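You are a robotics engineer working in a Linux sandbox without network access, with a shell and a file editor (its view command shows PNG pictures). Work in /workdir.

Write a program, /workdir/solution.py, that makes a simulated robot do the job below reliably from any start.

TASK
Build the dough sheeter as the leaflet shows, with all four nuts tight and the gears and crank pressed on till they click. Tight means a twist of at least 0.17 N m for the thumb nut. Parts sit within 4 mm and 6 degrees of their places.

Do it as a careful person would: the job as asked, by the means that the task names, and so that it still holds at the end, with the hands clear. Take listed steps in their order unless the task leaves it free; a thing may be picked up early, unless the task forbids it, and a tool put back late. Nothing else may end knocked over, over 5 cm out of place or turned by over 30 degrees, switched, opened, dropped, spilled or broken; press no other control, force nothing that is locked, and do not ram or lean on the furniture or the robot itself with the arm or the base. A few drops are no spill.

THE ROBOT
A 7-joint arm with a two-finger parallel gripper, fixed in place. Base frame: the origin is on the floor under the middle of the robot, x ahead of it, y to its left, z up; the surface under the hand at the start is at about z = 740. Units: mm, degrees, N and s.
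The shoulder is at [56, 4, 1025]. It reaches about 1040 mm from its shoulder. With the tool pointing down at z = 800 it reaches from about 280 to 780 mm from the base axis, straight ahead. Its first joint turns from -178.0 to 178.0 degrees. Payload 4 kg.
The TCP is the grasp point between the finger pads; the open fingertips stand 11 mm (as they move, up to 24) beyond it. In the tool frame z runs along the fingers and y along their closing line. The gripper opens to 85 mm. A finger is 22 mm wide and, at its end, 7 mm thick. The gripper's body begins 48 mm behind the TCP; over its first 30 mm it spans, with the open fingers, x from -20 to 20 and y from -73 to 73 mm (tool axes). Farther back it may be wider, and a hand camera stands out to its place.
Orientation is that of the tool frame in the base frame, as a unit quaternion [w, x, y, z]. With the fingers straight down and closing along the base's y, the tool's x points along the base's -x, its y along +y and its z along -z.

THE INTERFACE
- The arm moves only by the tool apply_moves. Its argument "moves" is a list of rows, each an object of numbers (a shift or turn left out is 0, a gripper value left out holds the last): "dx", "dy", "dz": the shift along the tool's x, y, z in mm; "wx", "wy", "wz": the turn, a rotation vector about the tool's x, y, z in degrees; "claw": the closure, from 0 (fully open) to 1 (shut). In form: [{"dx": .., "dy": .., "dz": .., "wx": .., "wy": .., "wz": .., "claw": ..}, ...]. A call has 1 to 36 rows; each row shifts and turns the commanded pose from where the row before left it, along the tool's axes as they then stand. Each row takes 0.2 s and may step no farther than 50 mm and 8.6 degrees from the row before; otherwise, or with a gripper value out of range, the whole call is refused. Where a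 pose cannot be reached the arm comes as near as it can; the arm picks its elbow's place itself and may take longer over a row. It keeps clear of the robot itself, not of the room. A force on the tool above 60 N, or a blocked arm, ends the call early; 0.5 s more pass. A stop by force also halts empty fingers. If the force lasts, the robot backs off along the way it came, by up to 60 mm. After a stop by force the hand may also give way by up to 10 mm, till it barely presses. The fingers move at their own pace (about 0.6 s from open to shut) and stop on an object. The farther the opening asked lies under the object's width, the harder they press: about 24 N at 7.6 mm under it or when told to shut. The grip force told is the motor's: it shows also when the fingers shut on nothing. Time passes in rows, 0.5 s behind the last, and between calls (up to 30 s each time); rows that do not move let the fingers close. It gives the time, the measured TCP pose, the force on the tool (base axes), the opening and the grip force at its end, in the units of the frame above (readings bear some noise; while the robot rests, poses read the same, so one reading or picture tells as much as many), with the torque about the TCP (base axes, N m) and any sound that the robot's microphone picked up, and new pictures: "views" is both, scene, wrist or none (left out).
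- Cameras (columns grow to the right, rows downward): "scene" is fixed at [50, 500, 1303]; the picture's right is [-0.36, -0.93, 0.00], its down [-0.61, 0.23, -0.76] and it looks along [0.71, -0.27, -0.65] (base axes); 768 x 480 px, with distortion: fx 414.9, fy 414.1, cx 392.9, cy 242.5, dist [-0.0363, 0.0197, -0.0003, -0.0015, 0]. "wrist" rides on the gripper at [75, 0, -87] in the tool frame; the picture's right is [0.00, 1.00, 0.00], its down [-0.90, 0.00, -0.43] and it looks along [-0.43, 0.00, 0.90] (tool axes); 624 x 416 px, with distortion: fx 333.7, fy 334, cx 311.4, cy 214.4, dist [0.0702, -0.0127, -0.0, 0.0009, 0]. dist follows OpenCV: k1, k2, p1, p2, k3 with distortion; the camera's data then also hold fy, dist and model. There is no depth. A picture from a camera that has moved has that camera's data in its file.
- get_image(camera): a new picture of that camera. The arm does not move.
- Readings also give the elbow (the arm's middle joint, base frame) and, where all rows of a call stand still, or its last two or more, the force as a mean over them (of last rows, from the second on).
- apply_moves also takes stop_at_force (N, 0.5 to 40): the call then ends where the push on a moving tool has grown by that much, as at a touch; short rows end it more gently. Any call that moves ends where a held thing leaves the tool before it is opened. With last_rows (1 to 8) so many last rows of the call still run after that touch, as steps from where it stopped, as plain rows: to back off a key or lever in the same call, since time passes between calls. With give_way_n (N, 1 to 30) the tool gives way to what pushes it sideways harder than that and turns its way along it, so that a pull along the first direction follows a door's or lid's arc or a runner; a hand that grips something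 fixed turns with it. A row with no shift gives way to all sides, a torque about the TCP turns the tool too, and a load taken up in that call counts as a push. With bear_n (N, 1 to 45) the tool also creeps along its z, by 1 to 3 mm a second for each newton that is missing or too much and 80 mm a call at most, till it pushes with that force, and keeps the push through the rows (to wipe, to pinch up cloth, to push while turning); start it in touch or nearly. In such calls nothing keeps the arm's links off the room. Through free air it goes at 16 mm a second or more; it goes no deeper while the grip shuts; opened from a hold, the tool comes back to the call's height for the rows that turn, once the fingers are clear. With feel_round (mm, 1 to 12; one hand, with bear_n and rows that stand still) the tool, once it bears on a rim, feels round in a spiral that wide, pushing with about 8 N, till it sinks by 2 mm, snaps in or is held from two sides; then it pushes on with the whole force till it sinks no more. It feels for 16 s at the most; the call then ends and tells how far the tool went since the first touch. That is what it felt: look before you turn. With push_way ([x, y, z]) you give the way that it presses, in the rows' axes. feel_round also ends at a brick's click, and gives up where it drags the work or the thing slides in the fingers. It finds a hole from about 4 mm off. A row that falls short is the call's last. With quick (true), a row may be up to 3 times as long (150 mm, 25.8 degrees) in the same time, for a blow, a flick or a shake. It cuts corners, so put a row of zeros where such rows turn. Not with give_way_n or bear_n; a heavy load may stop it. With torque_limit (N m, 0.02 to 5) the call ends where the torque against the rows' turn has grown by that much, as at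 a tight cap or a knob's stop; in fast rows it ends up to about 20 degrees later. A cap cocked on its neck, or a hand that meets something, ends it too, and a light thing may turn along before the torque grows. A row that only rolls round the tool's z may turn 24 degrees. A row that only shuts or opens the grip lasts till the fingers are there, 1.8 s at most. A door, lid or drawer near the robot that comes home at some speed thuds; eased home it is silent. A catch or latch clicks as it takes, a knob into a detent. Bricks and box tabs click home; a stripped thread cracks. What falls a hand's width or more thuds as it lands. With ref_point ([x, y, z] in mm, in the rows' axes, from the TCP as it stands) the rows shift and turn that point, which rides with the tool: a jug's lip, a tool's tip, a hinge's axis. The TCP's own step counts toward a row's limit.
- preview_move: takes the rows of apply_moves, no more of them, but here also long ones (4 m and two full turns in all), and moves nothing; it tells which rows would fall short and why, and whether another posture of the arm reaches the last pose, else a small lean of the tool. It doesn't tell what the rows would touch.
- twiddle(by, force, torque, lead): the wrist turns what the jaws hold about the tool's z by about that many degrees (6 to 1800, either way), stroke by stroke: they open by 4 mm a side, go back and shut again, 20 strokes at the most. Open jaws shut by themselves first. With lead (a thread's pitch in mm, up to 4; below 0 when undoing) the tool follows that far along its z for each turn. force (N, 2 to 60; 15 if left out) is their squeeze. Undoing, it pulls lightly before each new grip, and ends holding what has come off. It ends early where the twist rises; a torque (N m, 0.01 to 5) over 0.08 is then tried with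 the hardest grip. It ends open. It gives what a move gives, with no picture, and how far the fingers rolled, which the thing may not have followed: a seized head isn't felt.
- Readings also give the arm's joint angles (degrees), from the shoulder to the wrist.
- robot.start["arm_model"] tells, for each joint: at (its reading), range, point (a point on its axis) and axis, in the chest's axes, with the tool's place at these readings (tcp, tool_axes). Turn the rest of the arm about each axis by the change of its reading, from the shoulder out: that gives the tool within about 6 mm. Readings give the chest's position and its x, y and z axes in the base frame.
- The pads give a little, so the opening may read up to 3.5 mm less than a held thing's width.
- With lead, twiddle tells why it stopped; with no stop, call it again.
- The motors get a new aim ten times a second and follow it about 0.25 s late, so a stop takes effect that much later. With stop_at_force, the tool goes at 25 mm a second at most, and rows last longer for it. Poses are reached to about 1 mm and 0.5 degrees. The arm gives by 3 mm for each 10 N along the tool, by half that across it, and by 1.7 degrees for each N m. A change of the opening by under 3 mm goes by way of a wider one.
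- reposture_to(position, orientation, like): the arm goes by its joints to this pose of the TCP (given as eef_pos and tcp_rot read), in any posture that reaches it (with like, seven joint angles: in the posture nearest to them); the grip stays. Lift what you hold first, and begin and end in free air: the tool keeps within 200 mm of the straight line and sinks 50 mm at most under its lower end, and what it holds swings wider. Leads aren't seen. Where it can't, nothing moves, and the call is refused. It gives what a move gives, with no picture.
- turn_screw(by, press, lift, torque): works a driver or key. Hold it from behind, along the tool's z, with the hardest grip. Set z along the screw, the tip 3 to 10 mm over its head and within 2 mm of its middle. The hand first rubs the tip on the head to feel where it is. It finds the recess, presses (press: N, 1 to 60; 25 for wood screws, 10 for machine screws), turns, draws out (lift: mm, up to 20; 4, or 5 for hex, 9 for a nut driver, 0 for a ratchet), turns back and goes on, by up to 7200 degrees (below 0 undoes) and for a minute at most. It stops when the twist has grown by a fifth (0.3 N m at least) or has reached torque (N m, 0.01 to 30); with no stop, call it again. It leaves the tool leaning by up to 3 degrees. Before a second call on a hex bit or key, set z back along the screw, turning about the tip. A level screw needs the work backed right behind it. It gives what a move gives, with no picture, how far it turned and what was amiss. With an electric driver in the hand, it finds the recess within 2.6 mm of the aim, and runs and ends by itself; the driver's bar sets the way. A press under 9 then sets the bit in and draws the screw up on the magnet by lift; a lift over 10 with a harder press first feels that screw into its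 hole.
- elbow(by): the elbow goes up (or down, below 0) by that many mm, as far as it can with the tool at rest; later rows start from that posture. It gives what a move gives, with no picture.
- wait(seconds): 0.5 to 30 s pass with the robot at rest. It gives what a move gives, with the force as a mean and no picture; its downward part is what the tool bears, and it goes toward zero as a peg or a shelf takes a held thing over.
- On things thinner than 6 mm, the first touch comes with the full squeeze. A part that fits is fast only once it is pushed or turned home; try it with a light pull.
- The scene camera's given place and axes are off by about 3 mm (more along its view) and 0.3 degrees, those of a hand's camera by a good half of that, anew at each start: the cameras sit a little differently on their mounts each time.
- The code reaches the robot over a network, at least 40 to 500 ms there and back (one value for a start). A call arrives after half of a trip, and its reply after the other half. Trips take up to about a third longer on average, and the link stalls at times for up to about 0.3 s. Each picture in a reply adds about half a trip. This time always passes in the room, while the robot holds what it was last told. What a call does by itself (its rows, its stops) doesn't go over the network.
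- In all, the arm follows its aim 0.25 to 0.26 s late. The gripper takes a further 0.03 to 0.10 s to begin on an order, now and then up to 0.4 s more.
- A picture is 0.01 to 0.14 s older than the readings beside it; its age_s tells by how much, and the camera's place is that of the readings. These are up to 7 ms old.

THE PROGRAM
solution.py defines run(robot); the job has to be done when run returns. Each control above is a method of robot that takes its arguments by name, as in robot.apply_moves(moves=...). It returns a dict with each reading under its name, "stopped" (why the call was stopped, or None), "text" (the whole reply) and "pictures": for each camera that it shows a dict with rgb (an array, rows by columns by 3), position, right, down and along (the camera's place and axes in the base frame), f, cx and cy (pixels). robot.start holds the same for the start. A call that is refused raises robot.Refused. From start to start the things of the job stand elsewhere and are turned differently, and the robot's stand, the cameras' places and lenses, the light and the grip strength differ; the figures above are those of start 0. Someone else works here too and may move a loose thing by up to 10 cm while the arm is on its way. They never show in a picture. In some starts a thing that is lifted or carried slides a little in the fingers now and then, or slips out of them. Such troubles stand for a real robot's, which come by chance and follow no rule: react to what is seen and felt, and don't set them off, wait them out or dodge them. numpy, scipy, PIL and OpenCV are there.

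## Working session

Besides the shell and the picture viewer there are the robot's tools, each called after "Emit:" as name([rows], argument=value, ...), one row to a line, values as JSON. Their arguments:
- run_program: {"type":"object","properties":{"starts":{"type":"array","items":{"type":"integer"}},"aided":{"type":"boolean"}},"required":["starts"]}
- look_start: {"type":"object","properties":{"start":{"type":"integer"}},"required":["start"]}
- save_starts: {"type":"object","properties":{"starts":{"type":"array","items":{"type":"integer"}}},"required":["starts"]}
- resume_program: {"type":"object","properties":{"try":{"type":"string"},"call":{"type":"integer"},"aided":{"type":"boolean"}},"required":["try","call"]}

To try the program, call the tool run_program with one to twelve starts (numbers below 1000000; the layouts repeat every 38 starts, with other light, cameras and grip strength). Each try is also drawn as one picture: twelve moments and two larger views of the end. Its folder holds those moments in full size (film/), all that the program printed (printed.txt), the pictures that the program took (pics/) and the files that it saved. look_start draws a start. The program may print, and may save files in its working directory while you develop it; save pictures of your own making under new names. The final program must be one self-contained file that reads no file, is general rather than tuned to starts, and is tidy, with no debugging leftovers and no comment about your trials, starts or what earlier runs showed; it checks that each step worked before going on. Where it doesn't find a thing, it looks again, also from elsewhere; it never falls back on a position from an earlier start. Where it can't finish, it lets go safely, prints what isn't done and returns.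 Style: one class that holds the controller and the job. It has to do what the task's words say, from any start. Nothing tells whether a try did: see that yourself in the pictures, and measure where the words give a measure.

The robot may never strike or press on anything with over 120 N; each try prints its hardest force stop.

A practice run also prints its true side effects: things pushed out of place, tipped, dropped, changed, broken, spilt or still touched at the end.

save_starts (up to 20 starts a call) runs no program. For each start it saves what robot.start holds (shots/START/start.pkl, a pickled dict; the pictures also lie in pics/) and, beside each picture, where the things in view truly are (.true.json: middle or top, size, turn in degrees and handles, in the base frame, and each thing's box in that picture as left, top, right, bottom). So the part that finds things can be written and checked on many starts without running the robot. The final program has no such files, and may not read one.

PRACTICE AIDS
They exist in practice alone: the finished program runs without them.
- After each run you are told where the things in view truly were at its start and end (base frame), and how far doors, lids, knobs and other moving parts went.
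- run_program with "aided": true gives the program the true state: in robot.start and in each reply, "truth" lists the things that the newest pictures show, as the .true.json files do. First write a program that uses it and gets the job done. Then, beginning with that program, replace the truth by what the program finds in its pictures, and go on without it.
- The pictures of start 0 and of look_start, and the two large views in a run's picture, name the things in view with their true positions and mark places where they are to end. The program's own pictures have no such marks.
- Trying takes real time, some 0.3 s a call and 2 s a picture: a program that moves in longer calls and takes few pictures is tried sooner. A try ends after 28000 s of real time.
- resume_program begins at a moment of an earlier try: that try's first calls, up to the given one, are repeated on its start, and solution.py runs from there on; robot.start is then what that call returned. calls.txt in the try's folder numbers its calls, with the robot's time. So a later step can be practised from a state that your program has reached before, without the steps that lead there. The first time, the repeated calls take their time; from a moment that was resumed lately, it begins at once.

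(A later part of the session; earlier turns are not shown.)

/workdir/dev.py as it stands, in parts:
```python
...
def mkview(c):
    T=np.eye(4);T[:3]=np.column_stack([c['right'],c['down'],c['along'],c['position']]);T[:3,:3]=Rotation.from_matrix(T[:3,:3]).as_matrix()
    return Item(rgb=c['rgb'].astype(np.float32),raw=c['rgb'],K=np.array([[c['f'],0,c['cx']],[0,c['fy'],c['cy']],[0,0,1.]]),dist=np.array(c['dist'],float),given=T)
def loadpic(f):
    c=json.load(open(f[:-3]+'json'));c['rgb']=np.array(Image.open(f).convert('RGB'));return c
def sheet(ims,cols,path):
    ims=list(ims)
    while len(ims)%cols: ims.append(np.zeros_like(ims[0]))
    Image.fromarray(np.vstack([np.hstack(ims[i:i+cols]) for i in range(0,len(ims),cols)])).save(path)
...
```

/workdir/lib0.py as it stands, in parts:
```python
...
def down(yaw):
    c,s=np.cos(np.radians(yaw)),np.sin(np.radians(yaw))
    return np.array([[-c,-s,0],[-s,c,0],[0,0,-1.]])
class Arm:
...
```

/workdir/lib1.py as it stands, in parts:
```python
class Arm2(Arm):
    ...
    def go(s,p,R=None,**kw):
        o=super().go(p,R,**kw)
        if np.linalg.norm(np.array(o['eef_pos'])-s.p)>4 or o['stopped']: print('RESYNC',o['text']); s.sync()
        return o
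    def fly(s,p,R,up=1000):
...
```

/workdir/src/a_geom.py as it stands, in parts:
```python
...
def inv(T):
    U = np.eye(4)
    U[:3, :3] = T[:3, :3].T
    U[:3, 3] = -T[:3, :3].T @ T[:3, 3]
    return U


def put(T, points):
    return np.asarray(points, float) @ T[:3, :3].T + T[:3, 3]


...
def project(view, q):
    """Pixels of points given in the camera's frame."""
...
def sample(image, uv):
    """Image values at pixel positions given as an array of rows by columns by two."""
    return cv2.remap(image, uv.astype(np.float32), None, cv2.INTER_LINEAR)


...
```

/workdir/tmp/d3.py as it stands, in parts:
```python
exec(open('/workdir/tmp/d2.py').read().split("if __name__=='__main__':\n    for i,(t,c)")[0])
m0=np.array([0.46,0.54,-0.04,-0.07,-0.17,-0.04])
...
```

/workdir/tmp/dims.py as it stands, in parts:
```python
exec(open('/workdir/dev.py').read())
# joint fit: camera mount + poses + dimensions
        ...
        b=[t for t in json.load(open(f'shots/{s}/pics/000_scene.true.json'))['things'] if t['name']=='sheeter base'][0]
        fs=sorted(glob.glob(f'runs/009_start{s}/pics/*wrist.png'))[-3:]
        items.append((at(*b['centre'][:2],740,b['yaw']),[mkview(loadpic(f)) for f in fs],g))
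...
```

View /workdir/tmp/a.png

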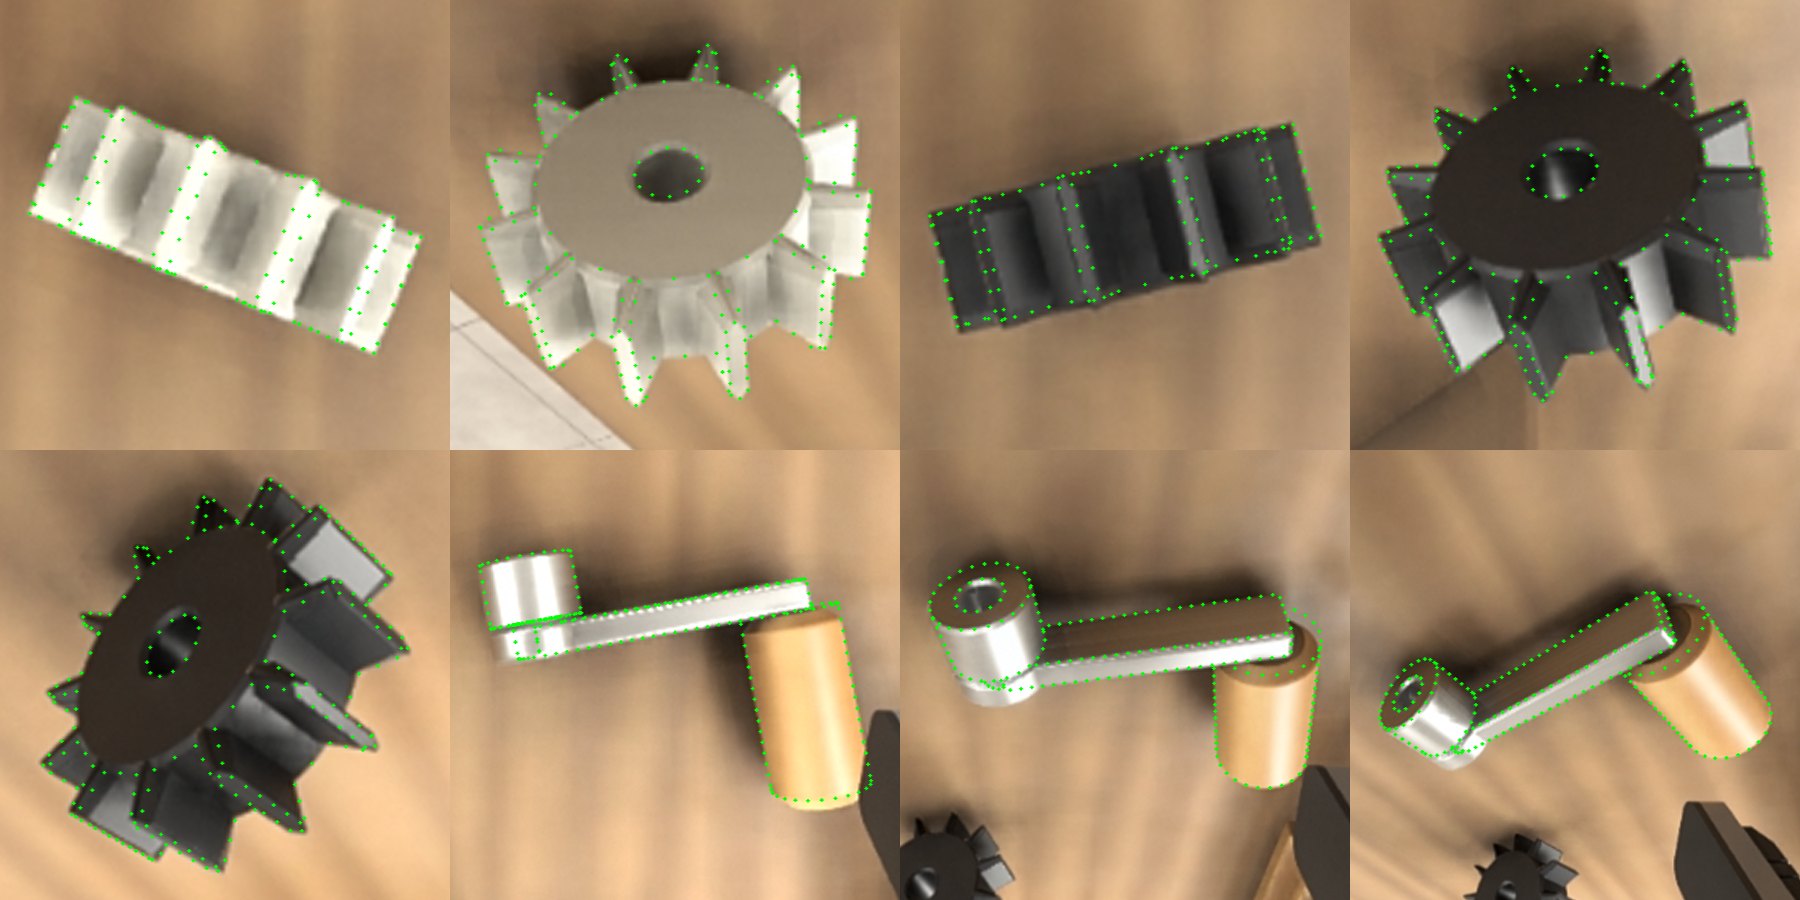

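```bash
cd /workdir
cat > tmp/t.py <<'E'
import json,numpy as np,pickle
for s in range(38):
    T={}
    for f in('scene','wrist'):
        for t in json.load(open(f'shots/{s}/pics/000_{f}.true.json'))['things']: T[(t['name'],*t['centre'])]=t
    T=list(T.values());b=[t for t in T if t['name']=='sheeter base'][0];c=np.array(b['centre'][:2]);a=np.radians(b['yaw']);R=np.array([[np.cos(a),-np.sin(a)],[np.sin(a),np.cos(a)]])
    r=lambda p:int(np.hypot(p[0]-60,p[1]))
    far=[(t['name'][:6],r(t['centre'])) for t in T if r(t['centre'])>700 or r(t['centre'])<260]
    print(s,len(T),c,int(b['yaw']),'cheek r',[r(c+R@[x,28.75]) for x in(-82,82)],'crank',r(c+R@[150,28.75]),far)
E
python3 tmp/t.py; cat runs/009_start0/pics/003_wrist.json
```

```text
0 16 [604. 107.] -94 cheek r [607, 567] crank 563 [('cap ba', 831), ('top be', 732), ('thumb ', 748)]
1 16 [540. 132.] -95 cheek r [557, 503] crank 495 [('cap ba', 809), ('low br', 898), ('gap bl', 718), ('low br', 809)]
2 16 [481. -84.] 4 cheek r [342, 503] crank 570 [('gap bl', 766), ('thumb ', 706)]
3 16 [538. 167.] -90 cheek r [564, 513] crank 507 [('cap ba', 772), ('low br', 726), ('low br', 840)]
4 16 [573.  -5.] 90 cheek r [492, 490] crank 505 [('cap ba', 721), ('thumb ', 702)]
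5 16 [529. -30.] 2 cheek r [386, 549] crank 617 [('cap ba', 760), ('gap bl', 746)]
6 16 [498.  18.] -86 cheek r [472, 476] crank 494 [('thumb ', 750)]
7 16 [501.  22.] -102 cheek r [495, 456] crank 457 [('thumb ', 810)]
8 16 [397.  49.] -95 cheek r [394, 360] crank 367 [('thumb ', 704)]
9 16 [450. 168.] -115 cheek r [506, 390] crank 353 [('top be', 739), ('cap ba', 858), ('top be', 735), ('thumb ', 796)]
10 16 [542. 174.] -97 cheek r [578, 508] crank 492 [('top be', 851), ('thumb ', 776), ('thumb ', 742)]
11 16 [491.  85.] 177 cheek r [514, 352] crank 286 [('low br', 736), ('gap bl', 785), ('low br', 252)]
12 16 [347.  21.] -68 cheek r [302, 347] crank 385 [('thumb ', 754)]
13 16 [429. 216.] 39 cheek r [342, 505] crank 573 [('gap bl', 774), ('steel ', 742)]
14 16 [496.  70.] 158 cheek r [501, 356] crank 302 [('cap ba', 737), ('low br', 250), ('gap bl', 731), ('thumb ', 790)]
15 16 [552.  22.] -5 cheek r [416, 577] crank 645 [('thumb ', 714)]
16 16 [414.  47.] 80 cheek r [312, 364] crank 404 [('gap bl', 719), ('gap bl', 804), ('top be', 218)]
17 16 [468. 174.] 63 cheek r [363, 493] crank 552 [('cap ba', 886), ('top be', 712), ('cap ba', 807), ('top be', 833), ('thumb ', 788)]
18 16 [507. 129.] 136 cheek r [488, 403] crank 383 [('cap ba', 767), ('cap ba', 831)]
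19 16 [547. 169.] 176 cheek r [582, 428] crank 367 [('cap ba', 820), ('low br', 758)]
20 16 [378.  40.] 174 cheek r [396, 234] crank 168 [('cap ba', 746)]
21 16 [401. 132.] -93 cheek r [430, 368] crank 362 [('cap ba', 796), ('top be', 726), ('cap ba', 745), ('thumb ', 776)]
22 16 [525. 101.] 158 cheek r [532, 392] crank 341 [('top be', 243), ('cap ba', 795), ('thumb ', 723)]
23 16 [448. 118.] -6 cheek r [346, 492] crank 555 [('cap ba', 743), ('top be', 766), ('cap ba', 733)]
24 16 [456. 143.] 17 cheek r [342, 504] crank 572 [('cap ba', 756), ('low br', 796)]
25 16 [423. 129.] -92 cheek r [446, 391] crank 387 [('cap ba', 751), ('low br', 738), ('gap bl', 877), ('thumb ', 712)]
26 16 [590.  60.] -10 cheek r [465, 620] crank 685 [('slotte', 707), ('top be', 743), ('top be', 761)]
27 16 [543. 180.] 70 cheek r [442, 552] crank 605 [('cap ba', 797), ('thumb ', 701), ('thumb ', 745)]
28 16 [459. 138.] 137 cheek r [443, 363] crank 347 [('cap ba', 821), ('gap bl', 737)]
29 16 [613.  15.] 0 cheek r [473, 636] crank 704 [('gap bl', 724), ('thumb ', 729), ('thumb ', 732)]
30 16 [529. 157.] -91 cheek r [553, 501] crank 495 [('cap ba', 732)]
31 16 [494. 225.] -132 cheek r [575, 425] crank 367 [('cap ba', 749), ('gap bl', 805), ('steel ', 742)]
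32 16 [458.  55.] 92 cheek r [373, 390] crank 417 [('low br', 239), ('gap bl', 255), ('cap ba', 714), ('thumb ', 713)]
33 16 [629.  86.] 88 cheek r [537, 568] crank 594 [('slotte', 727), ('cap ba', 903), ('cap ba', 707), ('gap bl', 810)]
34 16 [416. 117.] -100 cheek r [442, 371] crank 360 [('cap ba', 786), ('top be', 782), ('thumb ', 755)]
35 16 [537. 132.] -41 cheek r [481, 566] crank 611 [('white ', 752), ('steel ', 807), ('feed b', 707)]
36 16 [503. 104.] -149 cheek r [541, 389] crank 329 [('low br', 858), ('cap ba', 773), ('gap bl', 745)]
37 16 [562. 100.] -25 cheek r [468, 595] crank 653 [('cap ba', 704), ('cap ba', 717), ('thumb ', 780)]
{"position": [150.1, 511.7, 1151.1], "right": [0.1778, 0.9841, -0.0026], "down": [0.9841, -0.1778, -0.0006], "along": [-0.001, -0.0024, -1.0], "f": 333.7, "cx": 311.4, "cy": 214.4, "fy": 334.0, "dist": [0.0702, -0.0127, -0.0, 0.0009, 0], "model": "radial", "age_s": 0.048}
```

```bash
cd /workdir && cat lib0.py kin.py lib1.py > solution.py && cat >> solution.py <<'E'
import io,contextlib
def run(robot):
    with contextlib.redirect_stdout(open('log.txt','w')):
        a=Arm2(robot)
        b=[t for t in robot.start['truth'] if t['name']=='sheeter base'][0]
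        c=np.array(b['centre'][:2]);y=b['yaw'];ca,sa=np.cos(np.radians(y)),np.sin(np.radians(y));R=np.array([[ca,-sa],[sa,ca]])
        # grip one rod near its top across the base's x and try to lift it a little
        best=min([(x,yy) for x in(-82,82) for yy in(-1.25,58.75)],key=lambda p:np.linalg.norm(c+R@p-(60,0))+ (100 if p[1]>0 else 0))
        p=c+R@best;az=np.degrees(np.arctan2(p[1],p[0]-60));yaw=min([y+90,y-90,y+270,y-270],key=lambda v:abs((v-az)%360-180))
        a.fly([*p,960],down(yaw));a.go([*p,960],claw=.6,still=2);a.go([*p,895],step=15,still=2)
        o=robot.apply_moves(moves=[{'claw':1.0}]);print(o['text'])
        for k in range(6):
            o=a.go([*p,895+3*(k+1)],step=3,still=3)
        a.go([*p,895],step=3,still=3);o=robot.apply_moves(moves=[{'claw':0.6}]);a.go([*p,960],views='both')
    print(open('log.txt').read()[-1900:])
E
```

```text
(no output)
```

Emit:
run_program(starts=[8], aided=true)

```text
start 8: the program ran to its end; ended at 28 s after 14 calls; force stops 0; side effects: none; picture: runs/010_start8/film.png
truly, at the start (base frame, mm): sheeter base middle [397.0, 49.0, 821.0], turned -95.0 degrees; slotted cheek middle [567.0, 114.0, 800.0], turned -83.0 degrees; cap bar middle [700.0, 275.0, 748.0], turned 9.0 degrees; low bronze bearing middle [319.0, 433.0, 750.0], turned 126.0 degrees; gap block middle [510.0, 524.0, 761.0], turned -131.0 degrees; top bearing middle [255.0, 397.0, 757.0], turned 79.0 degrees; slotted cheek middle [529.0, 247.0, 800.0], turned -76.0 degrees; cap bar middle [503.0, 327.0, 748.0], turned -94.0 degrees; low bronze bearing middle [378.0, 247.0, 750.0], turned -175.0 degrees; gap block middle [254.0, 237.0, 761.0], turned 110.0 degrees; top bearing middle [514.0, 436.0, 757.0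], turned -113.0 degrees; white roller middle [460.0, -288.0, 766.0], turned -180.0 degrees; steel roller middle [532.0, -295.0, 766.0], turned 180.0 degrees; feed bridge middle [337.0, -353.0, 785.0], turned -42.0 degrees; thumb nut middle [652.0, 382.0, 748.0], turned 105.0 degrees; thumb nut middle [359.0, 494.0, 748.0], turned 5.0 degrees
truly, at the end (base frame, mm): sheeter base middle [396.0, 45.0, 821.0], turned -96.0 degrees; slotted cheek middle [567.0, 114.0, 800.0], turned -83.0 degrees; cap bar middle [700.0, 275.0, 748.0], turned 9.0 degrees; low bronze bearing middle [319.0, 433.0, 750.0], turned 126.0 degrees; gap block middle [510.0, 524.0, 761.0], turned -131.0 degrees; top bearing middle [255.0, 397.0, 757.0], turned 79.0 degrees; slotted cheek middle [529.0, 247.0, 800.0], turned -76.0 degrees; cap bar middle [503.0, 327.0, 748.0], turned -94.0 degrees; low bronze bearing middle [378.0, 247.0, 750.0], turned -175.0 degrees; gap block middle [254.0, 237.0, 761.0], turned 110.0 degrees; top bearing middle [514.0, 436.0, 757.0], turned -113.0 degrees; white roller middle [460.0, -288.0, 766.0], turned -180.0 degrees; steel roller middle [532.0, -295.0, 766.0], turned 180.0 degrees; feed bridge middle [337.0, -353.0, 785.0], turned -42.0 degrees; thumb nut middle [652.0, 382.0, 748.0], turned 105.0 degrees; thumb nut middle [359.0, 494.0, 748.0], turned 5.0 degrees
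 0.1  -0.35  0.  ] F [1.0, 3.0, -13.3] w 6.0 t 21.1 q [-5.7, 13.1, 0.3, 118.9, -0.3, 47.7, 1.3]
RESYNC time: 21.1
eef_pos: [389.0, -32.3, 914.5]
tcp_rot: [-0.001, 0.999, -0.042, 0.003]
force: [1.0, 3.0, -13.3]
mean force: [-0.21, 0.96, -14.47]
moment: [-0.28, -0.06, -0.02]
gripper_width: 6.0
finger_force: 27.2
joint angles: [-5.7, 13.1, 0.3, 118.9, -0.3, 47.7, 1.3]
elbow: [154.9, -14.5, 1433.6]
joints allow a turn about the tool's z of: [260.0, -260.0]
chest position: [0.0, -0.0, 1024.7]
chest axes: [[1.0, 0.0, -0.0001], [0.0, 1.0, -0.0001], [0.0001, 0.0001, 1.0]]
go [388.6 -32.6 913. ] err [-0.01 -0.62  0.1 ] [-0.11  0.   -0.11] F [2.3, -0.3, -13.0] w 6.0 t 22.5 q [-5.7, 13.2, 0.4, 119.1, -0.1, 47.4, 1.3]
go [388.6 -32.6 895. ] err [ 1.09 -3.42 11.6 ] [-0.35 -0.1  -0.12] F [-4.7, -5.6, 14.1] w 6.0 t 24.9 q [-5.8, 14.0, 0.6, 119.7, 0.0, 45.8, 1.4]
RESYNC time: 24.9
eef_pos: [389.7, -36.0, 906.6]
tcp_rot: [0.002, 0.999, -0.043, 0.004]
force: [-4.7, -5.6, 14.1]
mean force: [-4.19, -5.54, 14.71]
moment: [-0.04, 0.13, 0.03]
gripper_width: 6.0
finger_force: 27.1
joint angles: [-5.8, 14.0, 0.6, 119.7, 0.0, 45.8, 1.4]
elbow: [161.8, -16.8, 1434.2]
joints allow a turn about the tool's z of: [260.0, -260.0]
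chest position: [-0.4, -0.2, 1024.7]
chest axes: [[1.0, 0.0, 0.0003], [0.0, 1.0, 0.0001], [-0.0003, -0.0001, 1.0]]
go [388.6 -32.6 960. ] err [ -0.31   2.78 -11.4 ] [0.46 0.09 0.  ] F [-0.3, 0.2, -0.2] w 34.1 t 27.8 q [-5.4, 9.7, 0.3, 115.5, -0.3, 54.5, 0.9]
RESYNC time: 27.8
eef_pos: [388.3, -29.8, 948.6]
tcp_rot: [-0.002, 0.999, -0.043, 0.003]
force: [-0.3, 0.2, -0.2]
moment: [0.01, 0.0, -0.01]
gripper_width: 34.1
finger_force: 0.0
joint angles: [-5.4, 9.7, 0.3, 115.5, -0.3, 54.5, 0.9]
elbow: [130.4, -9.0, 1439.5]
joints allow a turn about the tool's z of: [180.0, -180.0]
chest position: [-0.1, -0.1, 1024.7]
chest axes: [[1.0, 0.0, 0.0], [0.0, 1.0, 0.0], [0.0, 0.0, 1.0]]
```

```bash
cd /workdir && grep -E '^(go|repost|STOP|RESYNC|mean)' runs/010_start8/log.txt | cut -c1-150; cat runs/010_start8/calls.txt | cut -c1-200
```

```text
go [ 540.8  -54.3 1000. ] err [-0.5  0.1  0. ] [ 0.   -0.11 -0.11] F [0.2, -0.9, -0.3] w 85.2 t 0.8 q [19.7, 29.3, 42.5, 82.8, -20.0, 75.6, -155.9]
repost [ -6.   6.   0. 109.  -0.  65.   1.] [ -2.   6.   4. 109.  -1.  65.   2.] dq 157.0 dt 8.7 real 6.3 [-0.3  0.2  0. ]
go [388.6 -32.6 960. ] err [ 0.19 -0.62 -0.5 ] [ 0.1  -0.23  0.19] F [-0.4, -0.5, -0.3] w 34.3 t 10.7 q [-2.7, 8.9, 3.8, 114.1, -0.8, 56.8, 2.2]
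go [388.6 -32.6 895. ] err [0.59 0.68 0.1 ] [ 0.1  -0.23  0.19] F [-0.1, 0.9, 0.1] w 34.3 t 12.7 q [-5.6, 15.3, 0.3, 120.7, -0.3, 43.8, 1.3]
mean force: [-0.25, -1.45, 0.02]
go [388.6 -32.6 898. ] err [ 0.49 -0.32 -3.  ] [-0.   -0.11  0.07] F [1.4, -4.5, -7.3] w 6.0 t 15.1 q [-5.6, 15.3, 0.4, 120.6, -0.1, 43.9, 1.1]
go [388.6 -32.6 901. ] err [-0.11  0.68 -4.  ] [0.   0.   0.19] F [-2.4, 0.4, -13.6] w 6.0 t 16.5 q [-5.5, 15.1, 0.3, 120.5, -0.1, 44.4, 1.1]
RESYNC time: 16.5
mean force: [-1.19, -0.1, -12.87]
go [388.6 -32.6 904. ] err [-0.21  0.28 -0.6 ] [-0.24 -0.22 -0.  ] F [-0.7, 0.2, -13.9] w 6.0 t 18.3 q [-5.4, 14.2, 0.4, 120.0, 0.1, 45.5, 0.9]
go [388.6 -32.6 907. ] err [-0.11  0.68 -0.6 ] [-0.24 -0.22 -0.  ] F [-0.1, 1.7, -15.1] w 6.0 t 19.7 q [-5.3, 13.9, 0.3, 119.8, 0.1, 46.1, 0.8]
go [388.6 -32.6 910. ] err [0.39 0.28 4.5 ] [ 0.1  -0.35  0.  ] F [1.0, 3.0, -13.3] w 6.0 t 21.1 q [-5.7, 13.1, 0.3, 118.9, -0.3, 47.7, 1.3]
RESYNC time: 21.1
mean force: [-0.21, 0.96, -14.47]
go [388.6 -32.6 913. ] err [-0.01 -0.62  0.1 ] [-0.11  0.   -0.11] F [2.3, -0.3, -13.0] w 6.0 t 22.5 q [-5.7, 13.2, 0.4, 119.1, -0.1, 47.4, 1.3]
go [388.6 -32.6 895. ] err [ 1.09 -3.42 11.6 ] [-0.35 -0.1  -0.12] F [-4.7, -5.6, 14.1] w 6.0 t 24.9 q [-5.8, 14.0, 0.6, 119.7, 0.0, 45.8, 1.4]
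RESYNC time: 24.9
mean force: [-4.19, -5.54, 14.71]
go [388.6 -32.6 960. ] err [ -0.31   2.78 -11.4 ] [0.46 0.09 0.  ] F [-0.3, 0.2, -0.2] w 34.1 t 27.8 q [-5.4, 9.7, 0.3, 115.5, -0.3, 54.5, 0.9]
RESYNC time: 27.8
1 0.8 s apply_moves
2 9.5 s reposture_to
3 10.7 s apply_moves
4 12.7 s apply_moves
5 13.7 s apply_moves
6 15.1 s apply_moves
7 16.5 s apply_moves
8 18.3 s apply_moves
9 19.7 s apply_moves
10 21.1 s apply_moves
11 22.5 s apply_moves
12 24.9 s apply_moves
13 26.8 s apply_moves
14 27.8 s apply_moves
```

```bash
cd /workdir && cat > tmp/mosaic.py <<'E'
exec(open('/workdir/dev.py').read())
import sys
def mosaic(s):
    fs=sorted(glob.glob(f'runs/009_start{s}/pics/*wrist.png'))[1:12];V=[mkview(loadpic(f)) for f in fs]
    X,Y=np.meshgrid(np.arange(1000,0,-2.),np.arange(850,-650,-2.),indexing='ij');P=np.stack([X,Y,X*0+745],-1);out=np.zeros(P.shape,np.uint8);best=np.full(X.shape,1e9)
    for v in V:
        uv=project(v,put(inv(v.given),P));ok=(uv[...,0]>0)&(uv[...,0]<623)&(uv[...,1]>0)&(uv[...,1]<415)&~((uv[...,1]>255)&((uv[...,0]<205)|(uv[...,0]>420)))
        d=np.linalg.norm(uv-(312,200),axis=2);m=ok&(d<best);out[m]=sample(v.raw,uv)[m];best[m]=d[m]
    return out
if __name__=='__main__': sheet([mosaic(int(s)) for s in sys.argv[1:]],2,'tmp/a.png')
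E
python3 tmp/mosaic.py 29 26 35 13 11 2
```

```text
(no output)
```

View /workdir/tmp/a.png

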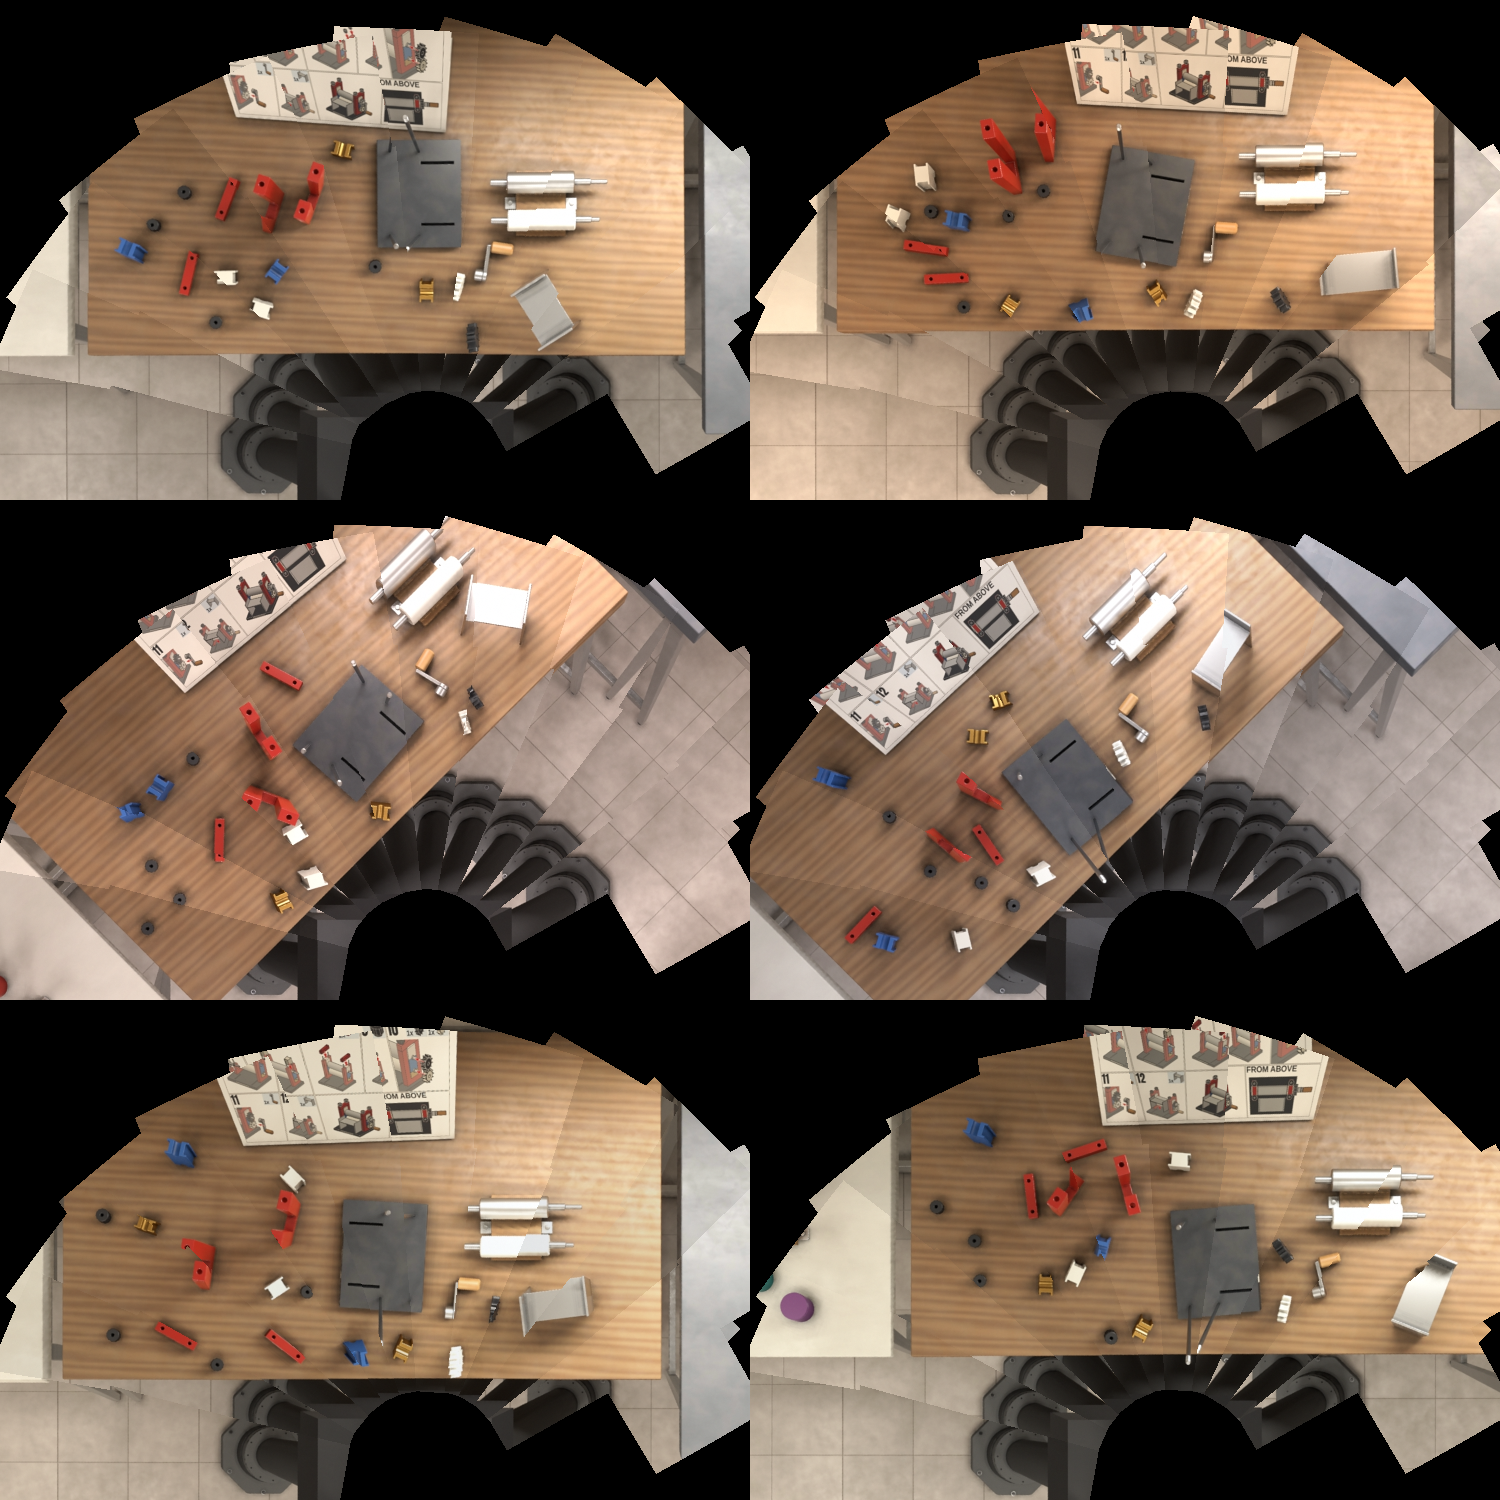

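```bash
cd /workdir && cat lib0.py kin.py lib1.py > solution.py && cat >> solution.py <<'E'
import io,contextlib
def run(robot):
    with contextlib.redirect_stdout(open('log.txt','w')):
        a=Arm2(robot);a.go=lambda *x,**k:Arm.go(a,*x,**k)
        b=[t for t in robot.start['truth'] if t['name']=='sheeter base'][0]
        c=np.array(b['centre'][:2]);y=b['yaw'];ca,sa=np.cos(np.radians(y)),np.sin(np.radians(y));R=np.array([[ca,-sa],[sa,ca]])
        p=c+R@(-82,-1.25);az=np.degrees(np.arctan2(p[1],p[0]-60));yaw=y+90
        a.fly([*p,960],down(yaw));a.go([*p,960],claw=.7,still=2);a.go([*p,875],step=15,still=2)
        o=robot.apply_moves(moves=[{'claw':1.0}])
        for k in range(1,8):
            o=a.go([*(p+R@(-10*k,0)),875],step=2.5,still=0);print(o['moment'])
        o=robot.apply_moves(moves=[{'claw':0.7}]);a.go(a.p+(0,0,90),views='both')
    print(open('log.txt').read()[-1900:])
E
```

```text
(no output)
```

Emit:
run_program(starts=[26], aided=true)

```text
start 26: the program ran to its end; ended at 31 s after 13 calls; force stops 0; side effects: none; picture: runs/011_start26/film.png
truly, at the start (base frame, mm): sheeter base middle [590.0, 60.0, 821.0], turned -10.0 degrees; slotted cheek middle [722.0, 250.0, 800.0], turned -93.0 degrees; cap bar middle [504.0, 497.0, 748.0], turned 172.0 degrees; low bronze bearing middle [392.0, 332.0, 750.0], turned 58.0 degrees; gap block middle [555.0, 430.0, 761.0], turned 170.0 degrees; top bearing middle [562.0, 549.0, 757.0], turned 71.0 degrees; slotted cheek middle [657.0, 322.0, 800.0], turned -80.0 degrees; cap bar middle [444.0, 457.0, 748.0], turned 3.0 degrees; low bronze bearing middle [419.0, 36.0, 750.0], turned -56.0 degrees; gap block middle [387.0, 191.0, 761.0], turned 20.0 degrees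; top bearing middle [640.0, 493.0, 757.0], turned -84.0 degrees; white roller middle [610.0, -238.0, 766.0], turned -180.0 degrees; steel roller middle [682.0, -245.0, 766.0], turned 180.0 degrees; feed bridge middle [450.0, -369.0, 785.0], turned 95.0 degrees; thumb nut middle [388.0, 423.0, 748.0], turned 166.0 degrees; thumb nut middle [568.0, 333.0, 748.0], turned 2.0 degrees
truly, at the end (base frame, mm): sheeter base middle [527.0, 69.0, 821.0], turned -12.0 degrees; slotted cheek middle [722.0, 250.0, 800.0], turned -93.0 degrees; cap bar middle [504.0, 497.0, 748.0], turned 172.0 degrees; low bronze bearing middle [392.0, 332.0, 750.0], turned 58.0 degrees; gap block middle [555.0, 430.0, 761.0], turned 170.0 degrees; top bearing middle [562.0, 549.0, 757.0], turned 71.0 degrees; slotted cheek middle [657.0, 322.0, 800.0], turned -80.0 degrees; cap bar middle [444.0, 457.0, 748.0], turned 3.0 degrees; low bronze bearing middle [394.0, 38.0, 750.0], turned -29.0 degrees; gap block middle [387.0, 191.0, 761.0], turned 20.0 degrees; top bearing middle [640.0, 493.0, 757.0], turned -84.0 degrees; white roller middle [610.0, -238.0, 766.0], turned -180.0 degrees; steel roller middle [682.0, -245.0, 766.0], turned 180.0 degrees; feed bridge middle [450.0, -369.0, 785.0], turned 95.0 degrees; thumb nut middle [388.0, 423.0, 748.0], turned 166.0 degrees; thumb nut middle [568.0, 333.0, 748.0], turned 2.0 degrees
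repost [   9.   22.    0.   87.   -0.   70. -109.] [  10.   22.    2.   88.   -1.   70. -108.] dq 243.0 dt 13.0 real 8.8 [-0.2  0.4 -0.1]
go [509.  73. 960.] err [-0.43 -0.31  1.  ] [-0.06  0.25  0.1 ] F [-0.5, 0.0, -0.1] w 25.9 t 14.3 q [10.2, 24.3, 1.7, 91.7, -0.8, 64.2, -108.2]
go [509.  73. 875.] err [ 0.57 -0.41  0.9 ] [-0.06  0.25  0.1 ] F [0.2, 0.2, -0.5] w 25.9 t 16.5 q [10.4, 30.7, 2.1, 99.1, -1.4, 50.4, -107.6]
go [499.2  74.7 875. ] err [ 7.12 -1.84  0.8 ] [ 0.12 -0.5   0.02] F [11.4, -1.0, 0.1] w 5.9 t 19.2 q [10.6, 29.8, 2.2, 100.6, -1.4, 48.9, -107.8]
[0.1, -0.09, 0.03]
go [489.3  76.5 875. ] err [ 6.27 -1.48  0.8 ] [-0.06 -0.65 -0.3 ] F [9.9, -2.6, -0.2] w 5.9 t 20.8 q [11.3, 28.8, 2.3, 102.6, -1.4, 48.0, -108.6]
[0.03, 0.05, -0.06]
go [479.5  78.2 875. ] err [ 7.32 -1.72  1.1 ] [-0.06 -0.65 -0.3 ] F [13.6, -2.8, 0.6] w 5.9 t 22.3 q [11.8, 27.8, 2.4, 104.3, -1.3, 47.2, -109.1]
[-0.04, 0.15, 0.0]
go [469.6  80.  875. ] err [ 7.36 -1.95  1.  ] [ 0.1  -0.66 -0.3 ] F [12.2, -2.0, -0.3] w 5.9 t 23.9 q [12.1, 26.9, 2.3, 106.1, -1.4, 46.4, -109.4]
[-0.01, 0.1, 0.0]
go [459.8  81.7 875. ] err [ 7.51 -1.89  1.1 ] [-0.13 -0.56 -0.3 ] F [12.1, -3.6, 0.3] w 5.9 t 25.3 q [12.9, 26.0, 2.5, 107.8, -1.2, 45.7, -110.2]
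[0.04, 0.1, -0.04]
go [449.9  83.4 875. ] err [ 9.16 -1.73  1.2 ] [ 0.02 -0.73 -0.3 ] F [14.3, -3.2, 0.0] w 5.9 t 26.9 q [13.3, 25.1, 2.5, 109.3, -1.2, 44.9, -110.6]
[-0.07, 0.12, 0.03]
go [440.1  85.2 875. ] err [ 5.81 -1.16  1.1 ] [-0.04 -0.48 -0.23] F [9.5, -2.4, 0.1] w 5.9 t 28.4 q [14.0, 23.9, 2.4, 111.4, -1.3, 44.1, -111.1]
[-0.01, -0.01, -0.04]
go [440.1  85.2 965. ] err [ 0.41 -1.46  0.4 ] [-0.26 -0.22 -0.23] F [-0.8, 0.9, 0.2] w 26.0 t 30.9 q [15.0, 15.8, 3.3, 103.7, -0.7, 60.4, -111.7]
```

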